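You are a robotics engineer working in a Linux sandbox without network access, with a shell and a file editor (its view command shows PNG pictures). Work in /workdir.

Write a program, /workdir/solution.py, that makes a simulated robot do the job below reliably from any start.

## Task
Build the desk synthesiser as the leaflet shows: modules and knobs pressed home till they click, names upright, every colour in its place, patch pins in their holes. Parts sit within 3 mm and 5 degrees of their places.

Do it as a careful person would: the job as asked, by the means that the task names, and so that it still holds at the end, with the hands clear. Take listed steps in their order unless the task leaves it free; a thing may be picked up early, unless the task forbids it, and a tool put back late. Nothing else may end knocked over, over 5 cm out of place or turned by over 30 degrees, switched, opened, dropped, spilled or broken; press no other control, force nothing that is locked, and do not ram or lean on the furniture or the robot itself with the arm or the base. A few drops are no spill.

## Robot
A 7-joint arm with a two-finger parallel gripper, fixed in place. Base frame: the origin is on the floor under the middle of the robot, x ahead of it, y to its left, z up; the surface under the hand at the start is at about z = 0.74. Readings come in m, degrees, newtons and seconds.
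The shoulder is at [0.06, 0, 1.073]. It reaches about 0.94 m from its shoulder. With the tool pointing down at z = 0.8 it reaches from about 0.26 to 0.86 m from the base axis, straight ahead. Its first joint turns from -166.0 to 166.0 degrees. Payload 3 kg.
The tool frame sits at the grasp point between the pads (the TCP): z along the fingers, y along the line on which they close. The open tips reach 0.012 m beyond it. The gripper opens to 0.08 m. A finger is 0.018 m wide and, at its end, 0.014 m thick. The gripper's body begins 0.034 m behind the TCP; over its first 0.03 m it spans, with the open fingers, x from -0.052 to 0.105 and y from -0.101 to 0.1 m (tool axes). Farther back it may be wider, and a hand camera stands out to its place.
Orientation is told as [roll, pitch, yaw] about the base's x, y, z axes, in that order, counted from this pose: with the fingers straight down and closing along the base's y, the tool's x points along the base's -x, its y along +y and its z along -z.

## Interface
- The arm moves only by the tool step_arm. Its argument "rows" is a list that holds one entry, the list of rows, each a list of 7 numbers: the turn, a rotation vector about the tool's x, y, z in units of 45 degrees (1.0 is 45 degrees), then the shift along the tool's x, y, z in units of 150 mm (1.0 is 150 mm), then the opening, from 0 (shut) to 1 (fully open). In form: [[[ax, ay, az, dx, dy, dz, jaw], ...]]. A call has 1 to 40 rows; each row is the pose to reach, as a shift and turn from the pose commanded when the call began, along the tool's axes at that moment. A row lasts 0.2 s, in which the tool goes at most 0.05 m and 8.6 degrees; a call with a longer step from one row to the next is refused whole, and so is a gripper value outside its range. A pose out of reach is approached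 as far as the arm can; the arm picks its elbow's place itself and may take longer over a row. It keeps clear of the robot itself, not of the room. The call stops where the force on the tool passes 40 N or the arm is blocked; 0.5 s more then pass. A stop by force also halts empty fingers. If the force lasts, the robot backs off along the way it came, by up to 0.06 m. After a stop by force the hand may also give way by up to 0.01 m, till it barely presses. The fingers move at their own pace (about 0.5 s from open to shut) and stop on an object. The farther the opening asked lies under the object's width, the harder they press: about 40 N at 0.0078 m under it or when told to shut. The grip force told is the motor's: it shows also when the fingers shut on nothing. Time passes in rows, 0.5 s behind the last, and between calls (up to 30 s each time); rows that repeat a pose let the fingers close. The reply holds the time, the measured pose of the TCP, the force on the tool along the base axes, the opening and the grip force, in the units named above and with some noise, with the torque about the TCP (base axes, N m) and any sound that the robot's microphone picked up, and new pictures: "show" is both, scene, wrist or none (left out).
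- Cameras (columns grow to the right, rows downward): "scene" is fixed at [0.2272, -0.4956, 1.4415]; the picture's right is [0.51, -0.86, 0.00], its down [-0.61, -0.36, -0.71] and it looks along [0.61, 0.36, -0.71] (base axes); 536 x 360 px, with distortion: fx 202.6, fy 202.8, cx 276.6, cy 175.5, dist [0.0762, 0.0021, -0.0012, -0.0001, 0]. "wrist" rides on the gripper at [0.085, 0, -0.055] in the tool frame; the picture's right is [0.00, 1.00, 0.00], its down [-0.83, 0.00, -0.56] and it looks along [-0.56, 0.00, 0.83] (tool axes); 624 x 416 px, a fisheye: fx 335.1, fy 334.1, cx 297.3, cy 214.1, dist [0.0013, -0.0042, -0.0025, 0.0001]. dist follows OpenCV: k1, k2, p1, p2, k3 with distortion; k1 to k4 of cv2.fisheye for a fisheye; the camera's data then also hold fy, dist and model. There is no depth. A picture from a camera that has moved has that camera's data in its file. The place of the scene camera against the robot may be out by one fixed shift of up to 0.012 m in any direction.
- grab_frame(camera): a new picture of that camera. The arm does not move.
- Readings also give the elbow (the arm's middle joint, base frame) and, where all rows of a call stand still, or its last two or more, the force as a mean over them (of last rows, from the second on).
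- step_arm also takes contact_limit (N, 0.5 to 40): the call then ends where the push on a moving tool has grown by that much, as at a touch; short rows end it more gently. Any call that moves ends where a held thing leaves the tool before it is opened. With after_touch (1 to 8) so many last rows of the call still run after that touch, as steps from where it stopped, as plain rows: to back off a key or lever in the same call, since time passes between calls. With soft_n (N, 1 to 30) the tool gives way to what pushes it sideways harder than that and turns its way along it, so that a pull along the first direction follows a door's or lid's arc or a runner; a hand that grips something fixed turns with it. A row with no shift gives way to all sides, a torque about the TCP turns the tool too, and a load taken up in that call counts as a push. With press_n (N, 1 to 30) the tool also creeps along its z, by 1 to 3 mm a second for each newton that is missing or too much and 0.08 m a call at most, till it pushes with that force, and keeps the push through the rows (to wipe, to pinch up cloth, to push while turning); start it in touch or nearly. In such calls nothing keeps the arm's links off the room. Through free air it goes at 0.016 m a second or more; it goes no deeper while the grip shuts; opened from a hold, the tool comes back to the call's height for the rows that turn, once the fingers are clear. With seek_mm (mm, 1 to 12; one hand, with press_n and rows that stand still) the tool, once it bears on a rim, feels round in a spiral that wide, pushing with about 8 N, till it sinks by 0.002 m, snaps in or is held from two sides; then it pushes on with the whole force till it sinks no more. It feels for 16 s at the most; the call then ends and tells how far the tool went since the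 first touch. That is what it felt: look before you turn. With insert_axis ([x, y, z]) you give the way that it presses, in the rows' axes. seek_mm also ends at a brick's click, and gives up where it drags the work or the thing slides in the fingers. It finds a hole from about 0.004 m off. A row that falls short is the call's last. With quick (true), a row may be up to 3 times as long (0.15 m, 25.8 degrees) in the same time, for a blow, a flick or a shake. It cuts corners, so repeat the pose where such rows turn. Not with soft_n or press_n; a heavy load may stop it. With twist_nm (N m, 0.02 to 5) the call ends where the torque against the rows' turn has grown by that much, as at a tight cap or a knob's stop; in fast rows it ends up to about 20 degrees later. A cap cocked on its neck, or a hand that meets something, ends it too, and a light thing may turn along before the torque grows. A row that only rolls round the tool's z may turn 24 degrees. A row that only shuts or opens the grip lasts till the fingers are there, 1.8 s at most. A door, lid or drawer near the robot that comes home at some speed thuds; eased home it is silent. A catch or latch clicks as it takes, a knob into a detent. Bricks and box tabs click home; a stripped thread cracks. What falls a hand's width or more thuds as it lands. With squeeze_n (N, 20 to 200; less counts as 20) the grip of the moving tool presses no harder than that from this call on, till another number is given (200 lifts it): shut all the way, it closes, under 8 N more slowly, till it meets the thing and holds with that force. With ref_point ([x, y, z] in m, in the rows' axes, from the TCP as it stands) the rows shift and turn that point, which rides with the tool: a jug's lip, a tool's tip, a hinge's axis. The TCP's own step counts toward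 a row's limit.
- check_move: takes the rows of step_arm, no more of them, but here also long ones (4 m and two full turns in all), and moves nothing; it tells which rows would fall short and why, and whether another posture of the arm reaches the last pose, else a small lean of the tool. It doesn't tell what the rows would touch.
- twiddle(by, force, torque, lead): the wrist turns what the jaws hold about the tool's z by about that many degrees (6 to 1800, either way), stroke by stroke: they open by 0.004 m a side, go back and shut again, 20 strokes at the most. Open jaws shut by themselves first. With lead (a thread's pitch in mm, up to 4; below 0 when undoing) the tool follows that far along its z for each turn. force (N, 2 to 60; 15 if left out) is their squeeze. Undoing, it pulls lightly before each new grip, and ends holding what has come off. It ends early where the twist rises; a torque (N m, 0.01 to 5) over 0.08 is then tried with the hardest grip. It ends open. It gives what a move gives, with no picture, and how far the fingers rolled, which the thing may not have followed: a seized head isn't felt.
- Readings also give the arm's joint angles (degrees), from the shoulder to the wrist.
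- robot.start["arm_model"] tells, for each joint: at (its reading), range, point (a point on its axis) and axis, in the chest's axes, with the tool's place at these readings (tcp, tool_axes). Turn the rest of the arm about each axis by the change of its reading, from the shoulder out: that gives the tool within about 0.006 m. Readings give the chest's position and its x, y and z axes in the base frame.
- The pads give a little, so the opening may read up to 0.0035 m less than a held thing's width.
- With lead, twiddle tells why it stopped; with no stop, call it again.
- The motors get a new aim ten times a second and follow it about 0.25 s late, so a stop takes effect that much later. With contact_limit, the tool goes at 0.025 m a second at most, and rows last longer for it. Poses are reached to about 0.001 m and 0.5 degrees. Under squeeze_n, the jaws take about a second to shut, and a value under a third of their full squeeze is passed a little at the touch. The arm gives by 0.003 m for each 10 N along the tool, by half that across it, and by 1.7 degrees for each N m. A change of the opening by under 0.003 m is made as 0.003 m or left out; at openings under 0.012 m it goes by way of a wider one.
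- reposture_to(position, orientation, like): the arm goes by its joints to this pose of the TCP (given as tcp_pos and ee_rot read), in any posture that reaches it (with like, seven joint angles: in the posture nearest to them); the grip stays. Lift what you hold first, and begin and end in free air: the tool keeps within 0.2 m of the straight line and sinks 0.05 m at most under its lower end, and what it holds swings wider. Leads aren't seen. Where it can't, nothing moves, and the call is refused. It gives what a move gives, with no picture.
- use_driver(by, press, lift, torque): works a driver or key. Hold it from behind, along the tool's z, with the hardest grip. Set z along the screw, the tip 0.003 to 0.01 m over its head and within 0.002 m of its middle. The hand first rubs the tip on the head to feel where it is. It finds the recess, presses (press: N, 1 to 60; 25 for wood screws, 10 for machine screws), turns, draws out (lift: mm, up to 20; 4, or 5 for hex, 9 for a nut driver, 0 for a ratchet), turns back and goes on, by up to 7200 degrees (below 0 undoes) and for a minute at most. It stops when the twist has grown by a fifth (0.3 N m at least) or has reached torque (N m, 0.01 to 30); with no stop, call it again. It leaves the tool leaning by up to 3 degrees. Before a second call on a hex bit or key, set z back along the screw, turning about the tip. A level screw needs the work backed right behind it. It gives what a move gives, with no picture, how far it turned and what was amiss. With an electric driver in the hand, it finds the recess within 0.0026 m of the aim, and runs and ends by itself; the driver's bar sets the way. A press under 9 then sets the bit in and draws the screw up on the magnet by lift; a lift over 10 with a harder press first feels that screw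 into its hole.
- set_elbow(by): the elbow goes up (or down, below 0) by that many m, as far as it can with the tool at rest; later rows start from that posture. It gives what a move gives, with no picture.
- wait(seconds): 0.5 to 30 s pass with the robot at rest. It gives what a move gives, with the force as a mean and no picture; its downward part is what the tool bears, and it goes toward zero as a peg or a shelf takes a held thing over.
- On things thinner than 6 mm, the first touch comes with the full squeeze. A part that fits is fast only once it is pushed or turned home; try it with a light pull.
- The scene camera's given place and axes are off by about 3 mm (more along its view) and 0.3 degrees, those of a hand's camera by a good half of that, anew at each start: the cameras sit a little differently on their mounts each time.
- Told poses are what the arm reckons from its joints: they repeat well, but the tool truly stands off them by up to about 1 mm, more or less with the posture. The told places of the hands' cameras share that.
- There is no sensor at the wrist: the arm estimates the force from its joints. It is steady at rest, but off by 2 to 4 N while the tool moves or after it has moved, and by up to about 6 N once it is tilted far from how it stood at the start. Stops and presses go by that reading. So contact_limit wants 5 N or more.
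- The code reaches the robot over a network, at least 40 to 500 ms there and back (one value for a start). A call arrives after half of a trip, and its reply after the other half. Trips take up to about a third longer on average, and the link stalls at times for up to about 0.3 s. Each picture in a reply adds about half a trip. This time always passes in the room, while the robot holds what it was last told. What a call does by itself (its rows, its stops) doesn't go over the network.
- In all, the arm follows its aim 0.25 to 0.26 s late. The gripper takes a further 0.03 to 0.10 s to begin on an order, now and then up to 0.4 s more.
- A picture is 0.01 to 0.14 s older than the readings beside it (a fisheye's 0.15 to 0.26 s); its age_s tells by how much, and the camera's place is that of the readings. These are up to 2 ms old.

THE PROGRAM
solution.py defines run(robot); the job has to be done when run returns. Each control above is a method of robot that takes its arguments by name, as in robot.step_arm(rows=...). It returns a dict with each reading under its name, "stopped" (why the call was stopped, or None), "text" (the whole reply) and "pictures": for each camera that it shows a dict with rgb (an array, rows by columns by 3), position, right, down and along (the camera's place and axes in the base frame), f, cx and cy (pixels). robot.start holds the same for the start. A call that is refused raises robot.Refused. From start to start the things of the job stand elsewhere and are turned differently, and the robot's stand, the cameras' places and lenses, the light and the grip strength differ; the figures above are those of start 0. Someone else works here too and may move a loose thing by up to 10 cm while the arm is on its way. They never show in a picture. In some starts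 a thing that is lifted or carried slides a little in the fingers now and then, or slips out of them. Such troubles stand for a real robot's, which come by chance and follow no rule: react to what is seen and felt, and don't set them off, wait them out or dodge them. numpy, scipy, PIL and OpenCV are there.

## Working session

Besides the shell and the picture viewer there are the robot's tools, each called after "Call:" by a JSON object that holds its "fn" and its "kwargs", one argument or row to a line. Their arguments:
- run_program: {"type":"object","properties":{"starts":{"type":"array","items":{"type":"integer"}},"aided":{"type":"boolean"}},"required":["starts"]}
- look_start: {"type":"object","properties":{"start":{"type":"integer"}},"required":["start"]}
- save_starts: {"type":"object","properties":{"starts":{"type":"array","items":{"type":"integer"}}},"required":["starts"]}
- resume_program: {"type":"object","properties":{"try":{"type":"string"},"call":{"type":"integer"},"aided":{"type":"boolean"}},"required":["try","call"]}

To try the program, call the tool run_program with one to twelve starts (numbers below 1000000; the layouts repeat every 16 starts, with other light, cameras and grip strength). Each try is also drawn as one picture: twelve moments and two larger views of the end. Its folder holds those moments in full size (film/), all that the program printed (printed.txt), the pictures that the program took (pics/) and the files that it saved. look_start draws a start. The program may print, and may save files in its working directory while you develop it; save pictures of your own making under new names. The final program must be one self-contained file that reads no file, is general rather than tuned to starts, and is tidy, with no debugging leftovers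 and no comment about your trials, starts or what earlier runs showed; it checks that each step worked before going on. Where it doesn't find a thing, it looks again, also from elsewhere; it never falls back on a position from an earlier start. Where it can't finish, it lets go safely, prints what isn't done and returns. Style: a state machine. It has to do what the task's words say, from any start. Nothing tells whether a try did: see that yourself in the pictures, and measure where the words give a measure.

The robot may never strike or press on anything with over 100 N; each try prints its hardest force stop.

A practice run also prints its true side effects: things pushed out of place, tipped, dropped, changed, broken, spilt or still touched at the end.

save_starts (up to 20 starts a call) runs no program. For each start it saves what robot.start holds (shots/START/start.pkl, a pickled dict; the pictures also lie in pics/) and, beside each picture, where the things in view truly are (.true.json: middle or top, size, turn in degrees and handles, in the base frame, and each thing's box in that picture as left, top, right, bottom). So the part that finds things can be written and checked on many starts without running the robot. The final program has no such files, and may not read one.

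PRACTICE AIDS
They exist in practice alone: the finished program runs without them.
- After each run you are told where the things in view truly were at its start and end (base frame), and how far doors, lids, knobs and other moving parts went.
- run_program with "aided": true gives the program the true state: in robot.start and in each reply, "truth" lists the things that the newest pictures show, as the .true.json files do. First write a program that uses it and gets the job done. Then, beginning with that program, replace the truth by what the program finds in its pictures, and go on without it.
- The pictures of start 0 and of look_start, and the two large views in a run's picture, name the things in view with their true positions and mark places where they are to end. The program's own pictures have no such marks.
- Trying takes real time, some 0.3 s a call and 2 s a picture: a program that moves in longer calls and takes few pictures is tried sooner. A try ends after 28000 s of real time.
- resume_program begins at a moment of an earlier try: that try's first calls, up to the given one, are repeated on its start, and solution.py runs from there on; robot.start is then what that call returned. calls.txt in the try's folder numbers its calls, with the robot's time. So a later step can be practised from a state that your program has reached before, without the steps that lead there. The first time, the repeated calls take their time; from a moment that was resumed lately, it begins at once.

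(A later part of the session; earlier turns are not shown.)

```bash
cd /workdir && cat src/10_base.py src/35_parts.py
```

```text
"""Builds the desk synthesiser: modules into the case, knobs onto the shafts, pins into the holes.

Lengths are in metres and angles in degrees. The case's frame has x toward the patch panel and
y toward the end where the names stand; a module's frame has y toward its name.
"""
import itertools
import math
from dataclasses import dataclass, replace
from functools import cached_property

import cv2
import numpy as np
from scipy import ndimage
from scipy.optimize import least_squares
from scipy.spatial.transform import Rotation

UP = np.array([0.0, 0.0, 1.0])

# The leaflet: modules from left to right with their upper and lower knobs, then the pins.
MODULES = (('oscillator', 'silver', ('red', 'black')),
           ('filter', 'blue', ('cream', 'black')),
           ('envelope', 'orange', ('black', 'cream')),
           ('echo', 'green', ('cream', 'red')),
           ('output', 'black', ('red',)))
PINS = (('red', 'A1'), ('red', 'C2'), ('yellow', 'B3'), ('yellow', 'D4'),
        ('green', 'D1'), ('green', 'A4'))

# Heights above the floor.
DESK = 0.740
BOARD = DESK + 0.006
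RIM = DESK + 0.009
BLOCK = DESK + 0.021
PATCH_PANEL = DESK + 0.040
MODULE_PANEL = DESK + 0.042

# Sizes of the parts, and the places in the case's frame.
CASE_HALF = np.array([0.180, 0.070])
MODULE_HALF = np.array([0.0225, 0.064])
MODULE_HEIGHT = 0.028
TAB_HALF = np.array([0.0045, 0.011])
TAB_HEIGHT = 0.018
MODULE_BOXES = np.array([[(-0.0225, -0.064, -0.002), (0.0225, 0.064, 0.0)],
                         [(-0.0195, -0.052, -0.0273), (0.0195, 0.052, -0.002)],
                         [(-0.004, -0.0102, 0.0), (0.004, 0.0102, 0.0175)]])
SHAFTS = (0.034, -0.034)
BAYS = -0.141 + 0.0455 * np.arange(5)
HOLES = np.array([(0.088 + 0.022 * column, 0.022 - 0.022 * row)
                  for column in range(4) for row in range(4)])
TRAY_HALF = np.array([0.085, 0.145])
RIM_WIDTH = 0.0035
BLOCK_HALF = np.array([0.070, 0.040])
BLOCK_Y = 0.085
BLOCK_HOLES = np.array([(x, BLOCK_Y + y) for x in (-0.05, 0.0, 0.05) for y in (-0.025, 0.025)])
RADIUS = {'knob': 0.008, 'pin': 0.006}
LENGTH = {'knob': 0.017, 'pin': 0.020}
TIP_RADIUS = 0.0023
TIP_LENGTH = 0.013

FULL_OPENING = 0.08
STRAIGHT_ELBOW = 34.0
LINK_RADIUS = 0.062

# The hand camera's place and line of sight in the tool's frame.
CAMERA = np.array([0.085, 0.0, -0.055])
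SIGHT = np.array([-0.562, 0.0, 0.827])


def unit(v):
    return v / np.maximum(np.linalg.norm(v, axis=-1, keepdims=True), 1e-12)


def wrap(angle):
    return (angle + 180.0) % 360.0 - 180.0


def bearing(v):
    return np.degrees(np.arctan2(v[..., 1], v[..., 0]))


def heading(yaw, rise=0.0):
    """Unit vectors at these bearings, rising by so many degrees."""
    yaw, rise = np.broadcast_arrays(np.radians(yaw), np.radians(rise))
    return np.stack([np.cos(yaw) * np.cos(rise), np.sin(yaw) * np.cos(rise), np.sin(rise)], -1)


def tool_axes(yaw, tilt, bank=0.0):
    """The tool's axes as columns; a tilt above 0 lifts the camera's side, a bank the side of its y."""
    yaw, tilt, bank = np.broadcast_arrays(yaw, tilt, bank)
    ahead, up = heading(yaw), heading(yaw + 90.0, bank + 90.0)
    cos, sin = np.cos(np.radians(tilt))[..., None], np.sin(np.radians(tilt))[..., None]
    return np.stack([sin * up - cos * ahead, heading(yaw + 90.0, bank), -sin * ahead - cos * up], -1)


def tool_angles(axes):
    """The yaw, tilt and bank of a tool with these axes."""
    yaw, bank = bearing(axes[..., 1]) - 90.0, np.degrees(np.arcsin(axes[..., 2, 1]))
    return yaw, np.degrees(np.arctan2(axes[..., 2, 0], -axes[..., 2, 2])), bank


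def lattice(*axes):
    """All combinations of the values, one to a row."""
    return np.stack(np.meshgrid(*axes, indexing='ij'), -1).reshape(-1, len(axes))


def outline(half, step):
    """Points round a rectangle and their outward normals."""
    points, normals = [], []
    for axis, sign in itertools.product((0, 1), (-1, 1)):
        side = half[1 - axis]
        along = np.linspace(-side, side, max(2, int(2 * side / step)) + 2)[1:-1]
        points.append(np.insert(along[:, None], axis, sign * half[axis], 1))
        normals.append(np.tile(sign * np.eye(2)[axis], (len(along), 1)))
    return np.concatenate(points), np.concatenate(normals)


def spread(poses, points):
    """Flat points of a thing's frame in the room, for poses given as rows of x, y, z, yaw."""
    poses = np.asarray(poses, float)[..., None, :]
    points = np.asarray(points, float)
    return (poses[..., :3] + points[..., :1] * heading(poses[..., 3])
            + points[..., 1:2] * heading(poses[..., 3] + 90.0))


@dataclass
class Frame:
    """A flat thing's middle, at the height of its face, and its turn."""
    x: float
    y: float
    z: float
    yaw: float

    @property
    def row(self):
        return np.array([self.x, self.y, self.z, self.yaw])

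    def at(self, x=0.0, y=0.0, z=None):
        point = spread(self.row, [(x, y)])[0]
        return point if z is None else np.append(point[:2], z)

    def local(self, points):
        offset = np.asarray(points)[..., :2] - (self.x, self.y)
        return np.stack([offset @ heading(self.yaw)[:2], offset @ heading(self.yaw + 90.0)[:2]], -1)

    def box(self, half, x=0.0, y=0.0):
        return spread(self.row, np.array([(-1, -1), (1, -1), (1, 1), (-1, 1)]) * half + (x, y))

    def covers(self, points, half):
        return (np.abs(self.local(points)) <= half).all(-1)


def panel_colour(views, case):
    """The log colour of the patch panel between its holes."""
    points = spread(case.row, HOLES[[0, 1, 2, 4, 5, 6, 8, 9, 10]] + (0.011, -0.011))
    colours = [sample(view.log, view.project(points[view.sees(points)])) for view in views
               if view.sees(points).any()]
    colours = np.concatenate(colours)
    unclipped = colours[colours.max(1) < np.log(250)]
    return np.median(unclipped if len(unclipped) > 5 else colours, 0)


# --------------------------------------------------------------------------------- the parts

def depth_below(kind, rise):
    """How far a knob or a pin's head reaches below its centre when its axis rises by this sine."""
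    return np.abs(rise) * LENGTH[kind] / 2 + np.sqrt(np.maximum(1 - rise ** 2, 0)) * RADIUS[kind]


@dataclass(eq=False)
class Part:
    """A knob or a pin's head, with its axis toward the end that goes in."""
    kind: str
    colour: str
    centre: np.ndarray
    axis: np.ndarray
    quality: float = 0.0
    way_known: bool = False
    failures: int = 0

    @property
    def frame(self):
        """The frame at the centre that has its x along the part."""
        return Frame(*self.centre, float(bearing(self.axis)))

    @property
    def standing(self):
        return abs(self.axis[2]) > 0.9

    @property
    def upright(self):
        return bool(self.standing and self.axis[2] < 0)

    @property
    def foot(self):
        return self.centre[2] - depth_below(self.kind, self.axis[2])

    @property
    def crown(self):
        """The middle of the end that is pressed."""
        return self.centre - LENGTH[self.kind] / 2 * self.axis

    def overlaps(self, other):
        return other.kind != 'module' and np.linalg.norm(self.centre - other.centre) < 0.0095

    def sits_like(self, other):
        return ((self.kind, self.colour) == (other.kind, other.colour) and self.axis @ other.axis > 0.99
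                and np.linalg.norm(self.centre - other.centre) < 0.003)

    def bulk(self):
        """Points on the part's outside, enough to keep it clear of other things."""
        tip = TIP_LENGTH if self.kind == 'pin' else 0.0
        ends = self.centre + np.outer((-LENGTH[self.kind] / 2, LENGTH[self.kind] / 2 + tip), self.axis)
        return np.concatenate([ends + step for step in RADIUS[self.kind] * np.vstack([np.eye(3), -np.eye(3)])])

    def slabs(self):
        """The part as flat tops: pairs of a height and points that span the top."""
        pieces = [(0.0, RADIUS[self.kind], LENGTH[self.kind])]
        if self.kind == 'pin':
            pieces.append(((LENGTH['pin'] + TIP_LENGTH) / 2, TIP_RADIUS, TIP_LENGTH))
        middle, rise, run = self.centre[2], self.axis[2], np.linalg.norm(self.axis[:2])
        if self.standing:
            return [(middle + rise * along + length / 2, self.centre + radius * heading(np.arange(0, 360, 22.5)))
                    for along, radius, length in pieces]
        return [(middle + rise * along + abs(rise) * length / 2 + radius,
                 self.frame.box((length / 2, radius), run * along)) for along, radius, length in pieces]


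@dataclass(eq=False)
class Module(Part):
    """The middle of a module's panel, with the axis out of its back and the way to its name."""
    name: np.ndarray = None

    @property
    def axes(self):
        return np.column_stack([np.cross(self.axis, self.name), self.name, -self.axis])

    @property
    def row(self):
        return np.append(self.centre, Rotation.from_matrix(self.axes).as_euler('ZXY', degrees=True))

    @property
    def frame(self):
        return Frame(*self.centre, float(bearing(self.name)))

    @property
    def slant(self):
        return math.degrees(math.acos(np.clip(-self.axis[2], -1, 1)))

    @property
    def standing(self):
        return self.slant < 20.0

    @property
    def foot(self):
        return self.bulk()[:, 2].min()

    @property
    def crown(self):
        return self.centre - TAB_HEIGHT * self.axis

    def overlaps(self, other):
        return other.kind == 'module' and np.linalg.norm(self.centre - other.centre) < 0.027

    def sits_like(self, other):
        return super().sits_like(other) and self.name @ other.name > 0.99

    def bulk(self):
        return self.centre + MODULE_EDGES[0] @ self.axes.T

    def slabs(self):
        boxes = [self.centre + lattice(*corners.T) @ self.axes.T for corners in MODULE_BOXES]
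        return [(corners[:, 2].max(), corners) for corners in boxes]

    def levelled(self):
        """The module set level about the middle of its tab."""
        return replace(self, centre=self.centre - TAB_HEIGHT / 2 * (self.axis + UP), axis=-UP,
                       name=heading(self.frame.yaw))


# ---------------------------------------------------------------------------- seeing modules

def module_seeds(views, colour):
    """Rough poses of panels of this colour, with scores, the best first."""
    step = 0.004
    shape = Drawing(MODULE_HALF + 0.012, step, (-0.6,))
    shape.box(0, 0, MODULE_HALF, (1.0,))
    seeds = []
    for view in views:
        frame = Frame(*view.on_level(view.middle - (0, 30), BOARD + MODULE_HEIGHT), 0.0)
        plan, seen = view.plan(view.tint(colour), frame, (0.45, 0.45), step)
        x, y = plan_axes((0.45, 0.45), step)
        scores = []
        for yaw in range(0, 180, 10):
            kernel = np.pad(shape.image[..., 0], ((4, 4), (14, 14)))
            middle = (np.array(kernel.shape[::-1]) - 1) / 2
            kernel = cv2.warpAffine(kernel, cv2.getRotationMatrix2D(tuple(middle), -yaw, 1.0),
                                    kernel.shape[::-1])
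            scores.append(cv2.filter2D(plan * seen, -1, kernel / kernel[kernel > 0].sum()))
        best = np.max(scores, 0)
        for row, column in peaks(best, 0.3, 15):
            yaw = 10.0 * np.argmax([score[row, column] for score in scores])
            seeds.append((float(best[row, column]), Frame(*frame.at(x[column], y[row]), yaw)))
    return sorted(seeds, key=lambda item: -item[0])


def peaks(image, least, size):
    return np.argwhere((image > least) & (image == ndimage.maximum_filter(image, size)))


def box_edges(boxes, steps):
    """Points along the boxes' edges, the normals of the two faces that meet there, and the boxes' numbers."""
    rows = []
    for number, (corners, step) in enumerate(zip(boxes, steps)):
        for axis, ends in itertools.product(range(3), itertools.product((0, 1), repeat=2)):
            others = [other for other in range(3) if other != axis]
            faces = np.eye(3)[others] * (2 * np.array(ends)[:, None] - 1)
            stations = np.linspace(*corners[:, axis], 2 * round(np.ptp(corners[:, axis]) / step) + 1)[1::2]
            rows += [(np.insert(corners[ends, others], axis, along), *faces, number) for along in stations]
    return [np.array(column) for column in zip(*rows)]


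MODULE_EDGES = box_edges(MODULE_BOXES, (0.012, 0.018, 0.008))
PANEL_POINTS = np.concatenate([lattice((-0.017, 0.017), np.linspace(-0.045, 0.045, 5), 0.0),
                               lattice((-0.018, 0.0, 0.018), (-0.061, 0.061), (0.0, -0.002))])
BODY_POINTS = np.concatenate([lattice((-0.0195, 0.0195), (-0.044, 0.0, 0.044), (-0.021, -0.01)),
                              lattice((-0.012, 0.012), (-0.044, 0.0, 0.044), -0.0273)])
BODY_NORMALS = np.where(BODY_POINTS[:, 2:] < -0.027, UP, (1.0, 0.0, 0.0))
CORE_POINTS = lattice((-0.015, 0.015), (-0.046, 0.0, 0.046), (-0.023, -0.004))


def module_axes(rows):
    """A module's axes as columns, for poses given as rows of x, y, z, yaw, pitch and roll."""
    return Rotation.from_euler('ZXY', np.asarray(rows)[..., 3:], degrees=True).as_matrix()


def placed(rows, points):
    """Points of a module's frame in the room, for each of these poses."""
    return np.asarray(rows)[..., None, :3] + points @ np.swapaxes(module_axes(rows), -1, -2)


def in_sight(points, cameras):
    """Whether neither the panel nor the body hides these points; all in the module's frame."""
    walls = MODULE_BOXES[:2, :, None, None] + np.array([2e-4, -2e-4])[:, None, None, None]
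    crossings = (walls - points) / (cameras - points)
    enter, leave = crossings.min(1).max(-1), crossings.max(1).min(-1)
    return ~((enter < leave) & (leave > 0)).any(0)


def surface_score(views, rows, points, normals, colour):
    """How well what shows of these points of a module has the colour."""
    axes, places = module_axes(rows), placed(rows, points)
    total, shown = 0.0, len(views) / 3
    for view in views:
        cameras = (view.position - rows[:, None, :3]) @ axes
        weights = in_sight(points, cameras) * view.sees(places) * np.abs((unit(cameras - points) * normals).sum(-1))
        total = total + (weights * sample(view.tint(colour), view.project(places))).sum(1)
        shown = shown + weights.sum(1)
    return total / shown


def module_score(views, colour, rows, slack):
    """Rates these poses of a module by its edges, its panel's colour and its grey body."""
    points, first, second, boxes = MODULE_EDGES
    axes, edges = module_axes(rows), placed(rows, points)
    scores = []
    for view in views:
        cameras = (view.position - rows[:, None, :3]) @ axes
        rays = unit(cameras - points)
        faces = sum((rays * normal).sum(-1) > 0 for normal in (first, second)) * in_sight(points, cameras)
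        normals = unit(np.cross(rays, np.cross(first, second)))
        normals *= np.sign((normals * (first + second)).sum(-1, keepdims=True))
        outward, turned = (0.002 + slack) * normals, axes.transpose(0, 2, 1)
        rim = (faces == 1) & (boxes < 2) & in_sight(points + outward - 0.1 * rays, cameras)
        spilt = (rim * sample(view.tint(colour), view.project(edges + outward @ turned))).sum(1) / (rim.sum(1) + 1)
        sharp = edge_score([view], edges, normals @ turned, slack, np.array([0.0, 1.0, 0.3])[faces])
        scores.append(0.55 * sharp - 0.15 * spilt + 0.2 * tint_score([view], placed(rows, CORE_POINTS), colour, 'grey'))
    score = np.mean(scores, 0) + 0.25 * surface_score(views, rows, PANEL_POINTS, UP, colour)
    if colour not in ('silver', 'black'):
        score -= 0.18 * surface_score(views, rows, BODY_POINTS, BODY_NORMALS, colour)
    return score - 0.03 * ramp(-axes[:, 2, 2], 0.0, 0.4)


def fit_module(views, colour, seeds, play):
    """The module of this colour that best explains the views within play of one of these poses."""
    def score(rows, slack):
        slant = np.hypot(rows[:, 4], 0.5 * wrap(rows[:, 5]))
        return module_score(views, colour, rows, slack) - 0.015 * ramp(slant, 0.0, 3.0)

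    row, quality = climb(score, seeds, play * np.array([1, 1, 0.8, 800, 500, 1000]), slack=play / 2, rounds=12)
    lead, axes = name_lead(views, row), module_axes(row)
    module = Module('module', colour, row[:3], -axes[:, 2], quality, abs(lead) > 0.3,
                    name=math.copysign(1, lead) * axes[:, 1])
    return module.levelled() if abs(row[4]) < 1.5 and module.slant < 4.0 else module


def fallen_seeds(views, colour, frame, reach, case):
    """Rough poses, at any angle, of a module of this colour within reach of the frame; the best first."""
    step, random = 0.004, np.random.default_rng(0)
    corner = np.array([frame.x - reach - 0.08, frame.y - reach - 0.08, DESK - 0.02])
    shape = np.int32(np.array([2 * reach + 0.16, 2 * reach + 0.16, 0.17]) / step)
    cells = corner + step * lattice(*map(np.arange, shape))
    panel, solid, count = 0.0, 0.0, 0
    for view in views:
        tint, seen = view.tint(colour), view.sees(cells)
        both = cv2.GaussianBlur(np.dstack([tint, np.maximum(tint, view.tint('grey'))]), (0, 0), 3)
        both = sample(both, view.project(cells)).T * seen
        panel, solid, count = panel + both[0], solid + both[1], count + seen
    panel, solid = (total / np.maximum(count, max(2, len(views) - 2)) for total in (panel, solid))
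    odds = solid ** 6 * np.sqrt(ndimage.gaussian_filter(panel.reshape(shape), 3)).ravel() + 1e-12
    odds *= (frame.covers(cells, reach) & (cells[:, 2] < DESK + 0.105)
             & (cells[:, 2] > np.where(case.covers(cells, CASE_HALF + 0.005), PATCH_PANEL, DESK + 0.015)))
    shell = np.concatenate([lattice((-0.033, 0.033), (-0.04, 0.04), (-0.022, 0.002)),
                            lattice((-0.012, 0.012), (-0.075, 0.075), (-0.02, 0.0))])

    def share(volume, points):
        indices = np.moveaxis(np.int32((points - corner) / step + 0.5), -1, 0)
        return volume[np.ravel_multi_index(indices, shape, mode='clip')].mean(1)

    def promise(rows):
        core, around = placed(rows, CORE_POINTS), placed(rows, shell)
        return (share(panel, placed(rows, PANEL_POINTS)) - 0.5 * share(panel, around)
                + share(solid, core) - 0.7 * share(solid, around) - (core[..., 2].min(1) < DESK - 0.002))

    seeds = cells[random.choice(len(cells), 240000, p=odds / odds.sum())]
    seeds = np.hstack([seeds, random.normal(0, (400, 15, 85), seeds.shape)])
    seeds = seeds[np.argsort(-np.concatenate([promise(rows) for rows in np.split(seeds, 48)]))[:40000]]
    families = np.column_stack([seeds[:, :2] // 0.05, np.abs(wrap(seeds[:, 5])) // 55]) @ (1000, 10, 1)
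    firsts = np.concatenate([np.flatnonzero(families == family)[:70] for family in np.unique(families)])
    seeds = seeds[np.sort(firsts)[:3000]]
    return seeds[np.argsort(-module_score(views, colour, seeds, 0.003))]


def name_lead(views, row):
    """Above 0 where the name lies at the +y end of a module in this pose, else below 0."""
    strip = lattice(np.linspace(-0.005, 0.005, 21), np.linspace(0.053, 0.059, 7), 0.0)
    facing = [view for view in views if unit(view.position - row[:3]) @ module_axes(row)[:, 2] > 0.35]
    busy = []
    for end in (1, -1):
        points = placed(row, end * strip)
        busy.append(np.mean([sample(view.log, view.project(points)).mean(1).std() + 0.01
                             for view in facing if view.sees(points).all()] or [np.nan]))
    return float(np.nan_to_num(np.log(busy[0] / busy[1])))


# --------------------------------------------------------------------- seeing knobs and pins

KINDS = {'red': ('knob', 'pin'), 'black': ('knob',), 'cream': ('knob',),
         'yellow': ('pin',), 'green': ('pin',)}


def cylinder_edges(view, centres, axes, radius, length):
    """A cylinder's outline and near rim as the view has them: points and outward normals."""
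    toward = unit(view.position - centres)[:, None]
    axes = axes[:, None] * np.where((axes[:, None] * toward).sum(-1, keepdims=True) < 0, -1, 1)
    facing = (axes * toward).sum(-1, keepdims=True)
    side = unit(np.cross(axes, toward))
    front, along = np.cross(side, axes), np.cross(side, toward) * -1
    arc = np.radians([15, 45, 75, 105, 135, 165])[:, None]
    points, normals = [], []
    for sign in (-1, 1):
        stations = length * np.linspace(-0.35, 0.35, 4)[:, None]
        points.append(stations * axes + sign * radius * side)
        normals.append(np.repeat(sign * side, len(stations), 1))
    for end, half in ((1, 1), (-1, -1), (1, -1)):
        points.append(end * length / 2 * axes + (radius - 0.0003) * (np.cos(arc) * side - half * np.sin(arc) * front))
        normals.append(unit(np.cos(arc) * facing * side + half * np.sin(arc) * along))
    return centres[:, None] + np.concatenate(points, 1), np.concatenate(normals, 1)


def cylinder_score(views, kind, colour, rows, slack):
    """Rates rows of x, y, z, yaw and rise as poses of a part of this kind and colour."""
    centres, axes = rows[:, :3], heading(rows[:, 3], rows[:, 4])
    scores = []
    for view in views:
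        points, normals = cylinder_edges(view, centres, axes, RADIUS[kind], LENGTH[kind])
        rim, outward = points[:, :20], normals[:, :20] * (0.0015 + slack)
        inner = np.concatenate([rim - outward, (rim + centres[:, None])[:, ::2] / 2], 1)
        tint = tint_score([view], inner, colour) - 0.8 * tint_score([view], rim + outward, colour)
        weights = np.where(np.arange(points.shape[1]) < 20, 1.0, 0.5)
        scores.append(0.65 * edge_score([view], points, normals, slack, weights) + 0.35 * tint)
    return np.mean(scores, 0)


def fit_part(views, colour, seed, ground):
    """The knob or pin of this colour that best explains the views near the seed."""
    found = []
    seeds = [seed, views[0].on_level(views[0].project(seed), ground + 0.008)]
    for kind in KINDS[colour]:
        def score(rows, slack):
            slope = np.minimum(np.abs(rows[:, 4]), np.abs(90 - rows[:, 4]))
            gap = np.abs(rows[:, 2] - depth_below(kind, np.sin(np.radians(rows[:, 4]))) - ground)
            return cylinder_score(views, kind, colour, rows, slack) - 0.001 * slope - 0.03 * ramp(gap, 0.002, 0.008)

        standing = [(*point, 0, 90) for point in seeds]
        lying = [(*point, yaw, 0) for point in seeds for yaw in range(0, 180, 15)]
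        for start, scale in ((standing, (0.003, 0.003, 0.005, 0, 0)), (lying, (0.003, 0.003, 0.005, 15, 12))):
            row, quality = climb(score, start, scale, slack=0.001, count=100)
            found.append(Part(kind, colour, row[:3], heading(row[3], row[4]), quality))
    return max(found, key=lambda part: part.quality)


def part_seeds(views, frame, half):
    """Colours and rough places of the small blobs on which the views agree."""
    step = 0.002
    x, y = plan_axes(half, step)
    levels = DESK + np.array([0.008, 0.016, 0.026, 0.038, 0.052])
    colours = list(KINDS)
    blobs = []
    for z in levels:
        total, count = 0.0, 0
        for view in views:
            image = np.dstack([view.tint(colour) for colour in colours])
            plan, seen = view.plan(image, replace(frame, z=z), half, step)
            seen = cv2.erode(seen.astype(np.uint8), np.ones((9, 9)))[..., None]
            blob = cv2.GaussianBlur(plan, (0, 0), 2.0) - 1.2 * cv2.GaussianBlur(plan, (0, 0), 8.0)
            total, count = total + seen * np.log(np.maximum(blob, 0.02)), count + seen
        blobs.append(np.exp(total / np.maximum(count, 1)) * (count >= min(2, len(views))))
    blobs = np.array(blobs)
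    return [(colour, frame.at(x[column], y[row], levels[blobs[:, row, column, k].argmax()]))
            for k, colour in enumerate(colours) for row, column in peaks(blobs[..., k].max(0), 0.15, 7)]


def tip_lead(views, part):
    """Above 0 where a brass tip shows at the end that the axis points to, else below 0."""
    leads = []
    for end in (1, -1):
        stations = end * (LENGTH['pin'] / 2 + np.linspace(0.002, 0.010, 5))[:, None] * part.axis
        scores = []
        for view in views:
            side = unit(np.cross(part.axis, view.position - part.centre))
            normals = np.repeat([side, -side], len(stations), 0)
            points = part.centre + np.tile(stations, (2, 1)) + TIP_RADIUS * normals
            shifted = points + np.linspace(-0.0012, 0.0012, 7)[:, None, None] * side
            scores.append(edge_score([view], shifted, normals, 0.0).max())
        leads.append(np.mean(scores))
    return leads[0] - leads[1]


def bore_darkness(view, part, end):
    """How much darker the middle of a knob's end is than its rim; None if it is turned away."""
    face, normal = part.centre + end * LENGTH['knob'] / 2 * part.axis, end * part.axis
    if normal @ unit(view.position - face) < 0.4 or not view.sees(face[None])[0]:
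        return None
    first = unit(np.cross(normal, (0.3, 0.5, 0.8)))
    ring = heading(np.arange(0, 360, 30))[:, :2] @ np.array([first, np.cross(normal, first)])
    middle, rim = (np.median(sample(view.log, view.project(face + radius * ring)).mean(1))
                   for radius in (0.0012, 0.0052))
    return float(rim - middle)
```

```bash
cd /workdir && cat src/40_room.py
```

```text
# ---------------------------------------------------------------------------------- the room

AREA = Frame(0.45, 0.10, DESK, 0.0)
AREA_HALF = np.array([0.70, 0.95])
WARY_HEIGHT = DESK + 0.125


def texture_agreement(views, greys, z, step):
    """For each cell of the area, how well the views agree on its texture at the height z, and how many."""
    x, y = plan_axes(AREA_HALF, step)
    total, squares, count = np.zeros((3, len(y), len(x)), np.float32)
    for view, grey in zip(views, greys):
        height = view.position[2] - DESK
        aim = (view.on_level(view.middle - (0, 30), DESK) + view.position)[:2] / 2 - AREA.row[:2]
        columns, rows = (np.flatnonzero(np.abs(axis - at) < 1.1 * height) for axis, at in zip((x, y), aim))
        if min(len(columns), len(rows)) < 9 or z > DESK + 0.65 * height:
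            continue
        window = np.s_[rows[0]:rows[-1] + 1, columns[0]:columns[-1] + 1]
        pixels = view.project(lattice(AREA.y + y[rows], AREA.x + x[columns], z)[:, [1, 0, 2]])
        pixels = pixels.reshape(len(rows), len(columns), 2)
        plan = sample(grey, pixels)
        plan -= cv2.blur(plan, (7, 7))
        seen = cv2.erode(sample(view.clear, pixels, cv2.INTER_NEAREST), np.ones((7, 7)))
        plan *= seen / np.sqrt(cv2.blur(plan * plan, (7, 7)) + 1e-5)
        total[window] += plan
        squares[window] += plan * plan
        count[window] += seen
    return cv2.blur((total ** 2 - squares) / (count * (count - 1) + 5), (7, 7)), count


def sweep_levels(views, step):
    """Stereo on level planes: for each cell, the best agreement, its number of views and its height."""
    greys = [cv2.GaussianBlur(view.log.mean(2), (0, 0), 0.35 * step * view.focal[0] / (view.position[2] - DESK))
             for view in views]
    best = [-np.inf]
    for z in DESK + np.append(np.arange(-0.06, 0.14, 0.005), np.arange(0.14, 0.32, 0.01)):
        agreement, count = texture_agreement(views, greys, z, step)
        best = np.where(agreement > best[0], [agreement, count, np.full(count.shape, z)], best)
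    return best


def area_points(heights, step):
    x, y = plan_axes(AREA_HALF, step)
    return np.dstack(np.broadcast_arrays(*np.meshgrid(AREA.x + x, AREA.y + y), heights))


def colour_spread(views, points, known):
    """How far the views differ on these points' colours, once their exposures agree on the known ones."""
    seen = np.array([view.sees(points) for view in views])[..., None]
    colours = np.array([sample(view.log, view.project(points)) for view in views])
    count = np.maximum(seen.sum(0), 1)
    for _ in range(3):
        colours = (colours - (colours * seen).sum(0) / np.float32(count)) * seen
        colours -= (colours[:, known].sum(1) / (seen[:, known].sum(1) + 50))[:, None, None].astype(np.float32) * seen
    return np.sqrt((colours ** 2).sum(0) / np.maximum(count - 1, 1)).mean(-1)


def disc(cells):
    return cv2.getStructuringElement(cv2.MORPH_ELLIPSE, (2 * cells + 1,) * 2)


def cells_of(points, step):
    """Column and row, with fractions, of these points in a map of the area."""
    return (np.asarray(points)[..., :2] - AREA.row[:2] + step * np.round(AREA_HALF / step)) / step


def look_up(image, points, step):
    cells = np.clip(np.rint(cells_of(points, step)).astype(int), 0, np.array(image.shape[1::-1]) - 1)
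    return image[cells[..., 1], cells[..., 0]]


def fill(image, points, step, value):
    hull = cv2.convexHull(np.rint(16 * cells_of(points, step)).astype(np.int32))
    cv2.fillConvexPoly(image, hull, value, shift=4)


def flat_stretches(cells, level):
    """Those of the cells that make up wide stretches of one level."""
    even = cv2.morphologyEx(np.float32(level), cv2.MORPH_GRADIENT, disc(2)) < 0.012
    labels, _ = ndimage.label(cells & even)
    wide = [label for label in np.flatnonzero(np.bincount(labels.ravel()) >= 200)
            if label and level[labels == label].std() < 0.006]
    return cells & (cv2.dilate(np.uint8(np.isin(labels, wide)), disc(4)) > 0)


def hull_of(cells):
    return cv2.fillConvexPoly(cells.copy(), cv2.convexHull(cv2.findNonZero(cells)), 1) > 0


def box_round(cells, long, beyond):
    """The least rectangle round the cells, drawn out at both ends if it is at least so long."""
    middle, sides, turn = cv2.minAreaRect(cv2.findNonZero(cells))
    sides = tuple(side + 2 * beyond * (side == max(*sides, long)) for side in sides)
    return cv2.fillConvexPoly(cells.copy(), np.int32(cv2.boxPoints((middle, sides, turn))), 1) > 0


class Room:
    """What is known of the desk, the furniture round it and the things on it."""

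    COARSE = 0.004

    def __init__(self):
        shape = [len(axis) for axis in plan_axes(AREA_HALF, self.COARSE)][::-1]
        self.desk = np.ones(shape, np.uint8)
        self.unknown = np.zeros(shape, bool)
        self.furniture = np.full(shape, DESK, np.float32)
        self.case = None
        self.tray = None
        self.loose = []
        self.fitted = []
        self.berths = []

    def chart(self, views):
        """Finds the desk top and what stands higher round it; ground beside and behind it counts as unknown."""
        agreement, witnesses, level = sweep_levels(views, self.COARSE)
        sure = agreement > 0.25
        bare, desk = (cv2.morphologyEx(np.uint8(sure & (level > DESK - 0.012) & (level < DESK + rise)),
                                       cv2.MORPH_OPEN, disc(2)) for rise in (0.012, 0.056))
        for _, corners in self.ground_tops():
            fill(bare, corners, self.COARSE, 1)
        labels, _ = ndimage.label(cv2.morphologyEx(desk | bare, cv2.MORPH_CLOSE, disc(12)))
        desk = ndimage.binary_fill_holes(labels == look_up(labels, self.case.at(), self.COARSE))
        self.desk = cv2.morphologyEx(np.uint8(desk), cv2.MORPH_OPEN, disc(8))
        points = area_points(level, self.COARSE)
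        self.unknown = ~np.any([look_up(self.desk, outward * points, self.COARSE) for outward in (1.0, 1.2, 1.5)], 0)
        high = sure & (level > DESK + 0.02)
        high &= (colour_spread(views, points, bare > 0) < 0.2) | flat_stretches(high & (self.desk == 0), level)
        high &= (self.desk == 0) | (witnesses >= 5) | (level < DESK + 0.12)
        labels, _ = ndimage.label(cv2.morphologyEx(np.uint8(high), cv2.MORPH_OPEN, disc(1)))
        high &= (labels > 0) & (np.bincount(labels.ravel())[labels] >= 40)
        heights = cv2.medianBlur(np.float32(np.where(high, level, DESK)), 3)
        heights = cv2.morphologyEx(heights, cv2.MORPH_CLOSE, disc(10))
        self.furniture = np.where(cv2.morphologyEx(bare, cv2.MORPH_CLOSE, disc(12)), np.float32(DESK), heights)
        self.fill_out_tops()
        for part in self.loose:
            self.clear_round(part)

    def fill_out_tops(self):
        """Squares out the flat tops beside the desk, whose plain stretches and far ends go unseen."""
        tall = self.furniture > DESK + 0.06
        labels, count = ndimage.label(cv2.dilate(np.uint8(tall), disc(20)))
        for label in range(1, count + 1):
            thing = tall & (labels == label)
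            height = np.median(self.furniture[thing])
            top = cv2.morphologyEx(np.uint8(thing & (np.abs(self.furniture - height) < 0.012)), cv2.MORPH_OPEN, disc(1))
            if top.any():
                whole = hull_of(top)
                whole &= (self.desk == 0) | (self.desk[whole].mean() < 0.25)
                whole |= box_round(top, 0.25 / self.COARSE, 0.12 / self.COARSE) & ~hull_of(self.desk)
                self.furniture[whole] = np.maximum(self.furniture[whole], height)

    def shun(self, place):
        """Takes the unknown ground round a place where the hand has met something for furniture."""
        near = np.linalg.norm(area_points(DESK, self.COARSE)[..., :2] - place[:2], axis=-1) < 0.2
        self.furniture[near & self.unknown & (self.furniture < WARY_HEIGHT)] = WARY_HEIGHT

    def clear_round(self, part):
        """Takes a part off the chart, on which it would pass for furniture."""
        half = MODULE_HALF[::-1] + 0.045 if part.kind == 'module' else (0.02, 0.02)
        round_part = np.zeros_like(self.desk)
        fill(round_part, part.frame.box(half), self.COARSE, 1)
        self.furniture[(round_part > 0) & (self.furniture < part.centre[2] + 0.035)] = DESK

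    def take(self, part):
        """Takes a lifted part off the list, and remembers where a module has lain well."""
        self.loose.remove(part)
        if part.kind == 'module' and part.slant < 8.0 and part.foot < RIM + 0.002:
            self.berths.append(part.levelled())

    def on_desk(self, points, beyond):
        """Whether the points lie on the desk once it is widened by this much, or narrowed below 0."""
        change = cv2.dilate if beyond > 0 else cv2.erode
        return look_up(change(self.desk, disc(round(abs(beyond) / self.COARSE))), points, self.COARSE) > 0

    def ground_tops(self):
        tops = []
        if self.case:
            tops += [(MODULE_PANEL, self.case.box((0.116, CASE_HALF[1]), -0.052)),
                     (PATCH_PANEL, self.case.box(CASE_HALF))]
            tops += [(DESK + 0.044, self.case.box((0.006, CASE_HALF[1] + 0.001), x)) for x in (-0.174, 0.174)]
        if self.tray:
            middle = TRAY_HALF - RIM_WIDTH / 2
            tops += [(BOARD, self.tray.box(TRAY_HALF)), (BLOCK, self.tray.box(BLOCK_HALF, 0, BLOCK_Y))]
            for side in (-1, 1):
                tops += [(RIM, self.tray.box((RIM_WIDTH / 2, TRAY_HALF[1]), side * middle[0])),
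                         (RIM, self.tray.box((TRAY_HALF[0], RIM_WIDTH / 2), 0, side * middle[1]))]
        return tops

    def tops(self, without=None):
        parts = [part for part in self.loose if part is not without]
        parts += [seat.part(self.case) for seat in self.fitted]
        return self.ground_tops() + [slab for part in parts for slab in part.slabs()]

    def ground_under(self, point):
        """The height of the desk, tray or case at this point."""
        return max([DESK] + [z for z, corners in self.ground_tops() if cv2.pointPolygonTest(
            np.float32(corners[:, :2]), (float(point[0]), float(point[1])), False) >= 0])

    def inside_case(self, points):
        """Whether the points lie well inside the case, other than in its open bays."""
        x, y = self.case.local(points).T
        filled = [seat.x for seat in self.fitted]
        hollow = np.any([(np.abs(x - bay) < 0.028) & (np.abs(y) < 0.068) for bay in BAYS if bay not in filled], 0)
        return self.case.covers(points, CASE_HALF - 0.006) & (points[:, 2] < PATCH_PANEL - 0.007) & ~hollow

    def hole_at(self, point):
        """Whether the block or the patch panel has a hole under this point."""
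        return any(np.linalg.norm(frame.local(point) - holes, axis=1).min() < 0.003
                   for frame, holes in ((self.tray, BLOCK_HOLES), (self.case, HOLES)))

    def block_homes(self, pin):
        """The pin as it would stand in each of the block's free holes."""
        homes = [replace(pin, centre=self.tray.at(*hole, BLOCK + LENGTH['pin'] / 2), axis=-UP) for hole in BLOCK_HOLES]
        return [home for home in homes if all(np.linalg.norm(home.centre - part.centre) > 0.025 for part in self.loose)]


def prism(corners, spans, step):
    """Points along a line in the tool's x and z, drawn out over these spans of its y."""
    corners = np.array(corners)
    edge = np.concatenate([np.linspace(a, b, 1 + math.ceil(np.linalg.norm(b - a) / step))
                           for a, b in zip(corners, corners[1:])])
    across = np.concatenate([np.linspace(a, b, 1 + math.ceil(abs(b - a) / step)) for a, b in spans])
    return np.array([(x, y, z) for x, z in edge for y in across])


def finger_points(opening, width):
    """Points of the pads and of the fingers above them, all the way from opening in to width."""
    def both(inner, outer):
        return [(side * (width / 2 + inner), side * (opening / 2 + outer)) for side in (-1, 1)]

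    pads = prism([(-0.009, -0.008), (-0.009, 0.012), (0.009, 0.012), (0.009, -0.008)], both(0.0, 0.014), 0.002)
    shanks = [prism([(-0.010, top), (-0.010, end), (0.010, end), (0.010, top)], both(0.004, outer), 0.004)
              for top, end, outer in ((-0.018, -0.011, 0.020), (-0.034, -0.018, 0.027))]
    return pads, np.concatenate(shanks)


def lowest_edges(axes):
    """For each turn of the tool, the way from the TCP to the middle of the fingertips' lowest edge."""
    return 0.012 * axes[:, :, 2] - 0.009 * np.sign(axes[:, 2, :1].round(1)) * axes[:, :, 0]


FINGERTIPS = lattice(0.0, np.linspace(-0.05, 0.05, 9), 0.012)
BODY = np.concatenate([
    prism([(-0.030, -0.075), (-0.020, -0.034), (0.020, -0.034), (0.030, -0.075)], [(-0.102, 0.102)], 0.008),
    prism([(-0.052, -0.083), (-0.052, -0.047), (-0.025, -0.047)], [(-0.014, 0.014)], 0.007),
    prism([(0.030, -0.090), (0.080, -0.068), (0.097, -0.051), (0.116, -0.071)], [(-0.014, 0.014)], 0.007)])
FLANGE = np.concatenate([
    prism([(-0.030, -0.10), (0.030, -0.10)], [(-0.102, 0.102)], 0.015),
    prism([(-0.055, -0.19), (-0.055, -0.11), (0.055, -0.11), (0.055, -0.19)], [(-0.07, 0.07)], 0.02)])
HAND = np.concatenate([FINGERTIPS, BODY[::7], FLANGE])


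class Relief:
    """A height map of the room, to tell how low the hand may go."""

    FINE = 0.001

    def __init__(self, room, without=None):
        size = [len(axis) for axis in plan_axes(AREA_HALF, self.FINE)]
        self.heights = cv2.resize(room.furniture, size, interpolation=cv2.INTER_NEAREST)
        for z, corners in sorted(room.tops(without), key=lambda top: top[0]):
            fill(self.heights, corners, self.FINE, float(z))
        self.unknown = room.unknown
        self.widened = {}

    def height(self, points, margin):
        """The highest thing within the margin of each point."""
        step = self.FINE if margin < 0.005 else Room.COARSE
        if margin not in self.widened:
            heights = self.heights if margin < 0.005 else cv2.dilate(self.heights, np.ones((5, 5)))[::4, ::4]
            self.widened[margin] = cv2.dilate(heights, disc(int(margin / step)))
        return look_up(self.widened[margin], points, step)

    def floor(self, places, axes, points, margin):
        """For each tool pose, the height of the tool at which one of these points would touch."""
        lows = []
        for first in range(0, len(places), 200):
            offsets = points @ axes[first:first + 200].transpose(0, 2, 1)
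            lows.append((self.height(places[first:first + 200, None] + offsets, margin) - offsets[..., 2]).max(1))
        return np.concatenate(lows)

    def lowest(self, places, axes, opening, width, margin):
        """The least height of the tool that keeps the hand clear, the pads by this margin."""
        pads, shanks = finger_points(opening, width)
        return np.max([self.floor(places, axes, pads, margin) + 0.0007,
                       self.floor(places, axes, shanks, 0.002) + 0.002,
                       self.floor(places, axes, BODY, 0.005) + 0.002,
                       self.floor(places, axes, FLANGE, 0.008) + 0.01], 0)

    def doubt(self, places, axes):
        """For each tool pose, the share of the hand that is low over unknown ground."""
        points = places[:, None] + HAND @ axes.transpose(0, 2, 1)
        return ((points[..., 2] < DESK + 0.23) & look_up(self.unknown, points, Room.COARSE)).mean(1)

    def wary_floor(self, places, axes):
        """Like floor, for the whole hand, if the unknown ground were all furniture."""
        offsets = HAND @ axes.transpose(0, 2, 1)
        unknown = look_up(self.unknown, places[:, None] + offsets, Room.COARSE)
        return (np.where(unknown, WARY_HEIGHT, DESK) - offsets[..., 2]).max(1)

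    def headroom(self, links):
        """For each posture's links, how far the wrist and the forearm stay over everything."""
        return (links[..., 2] - LINK_RADIUS - self.height(links, 0.048)).min(1)
```

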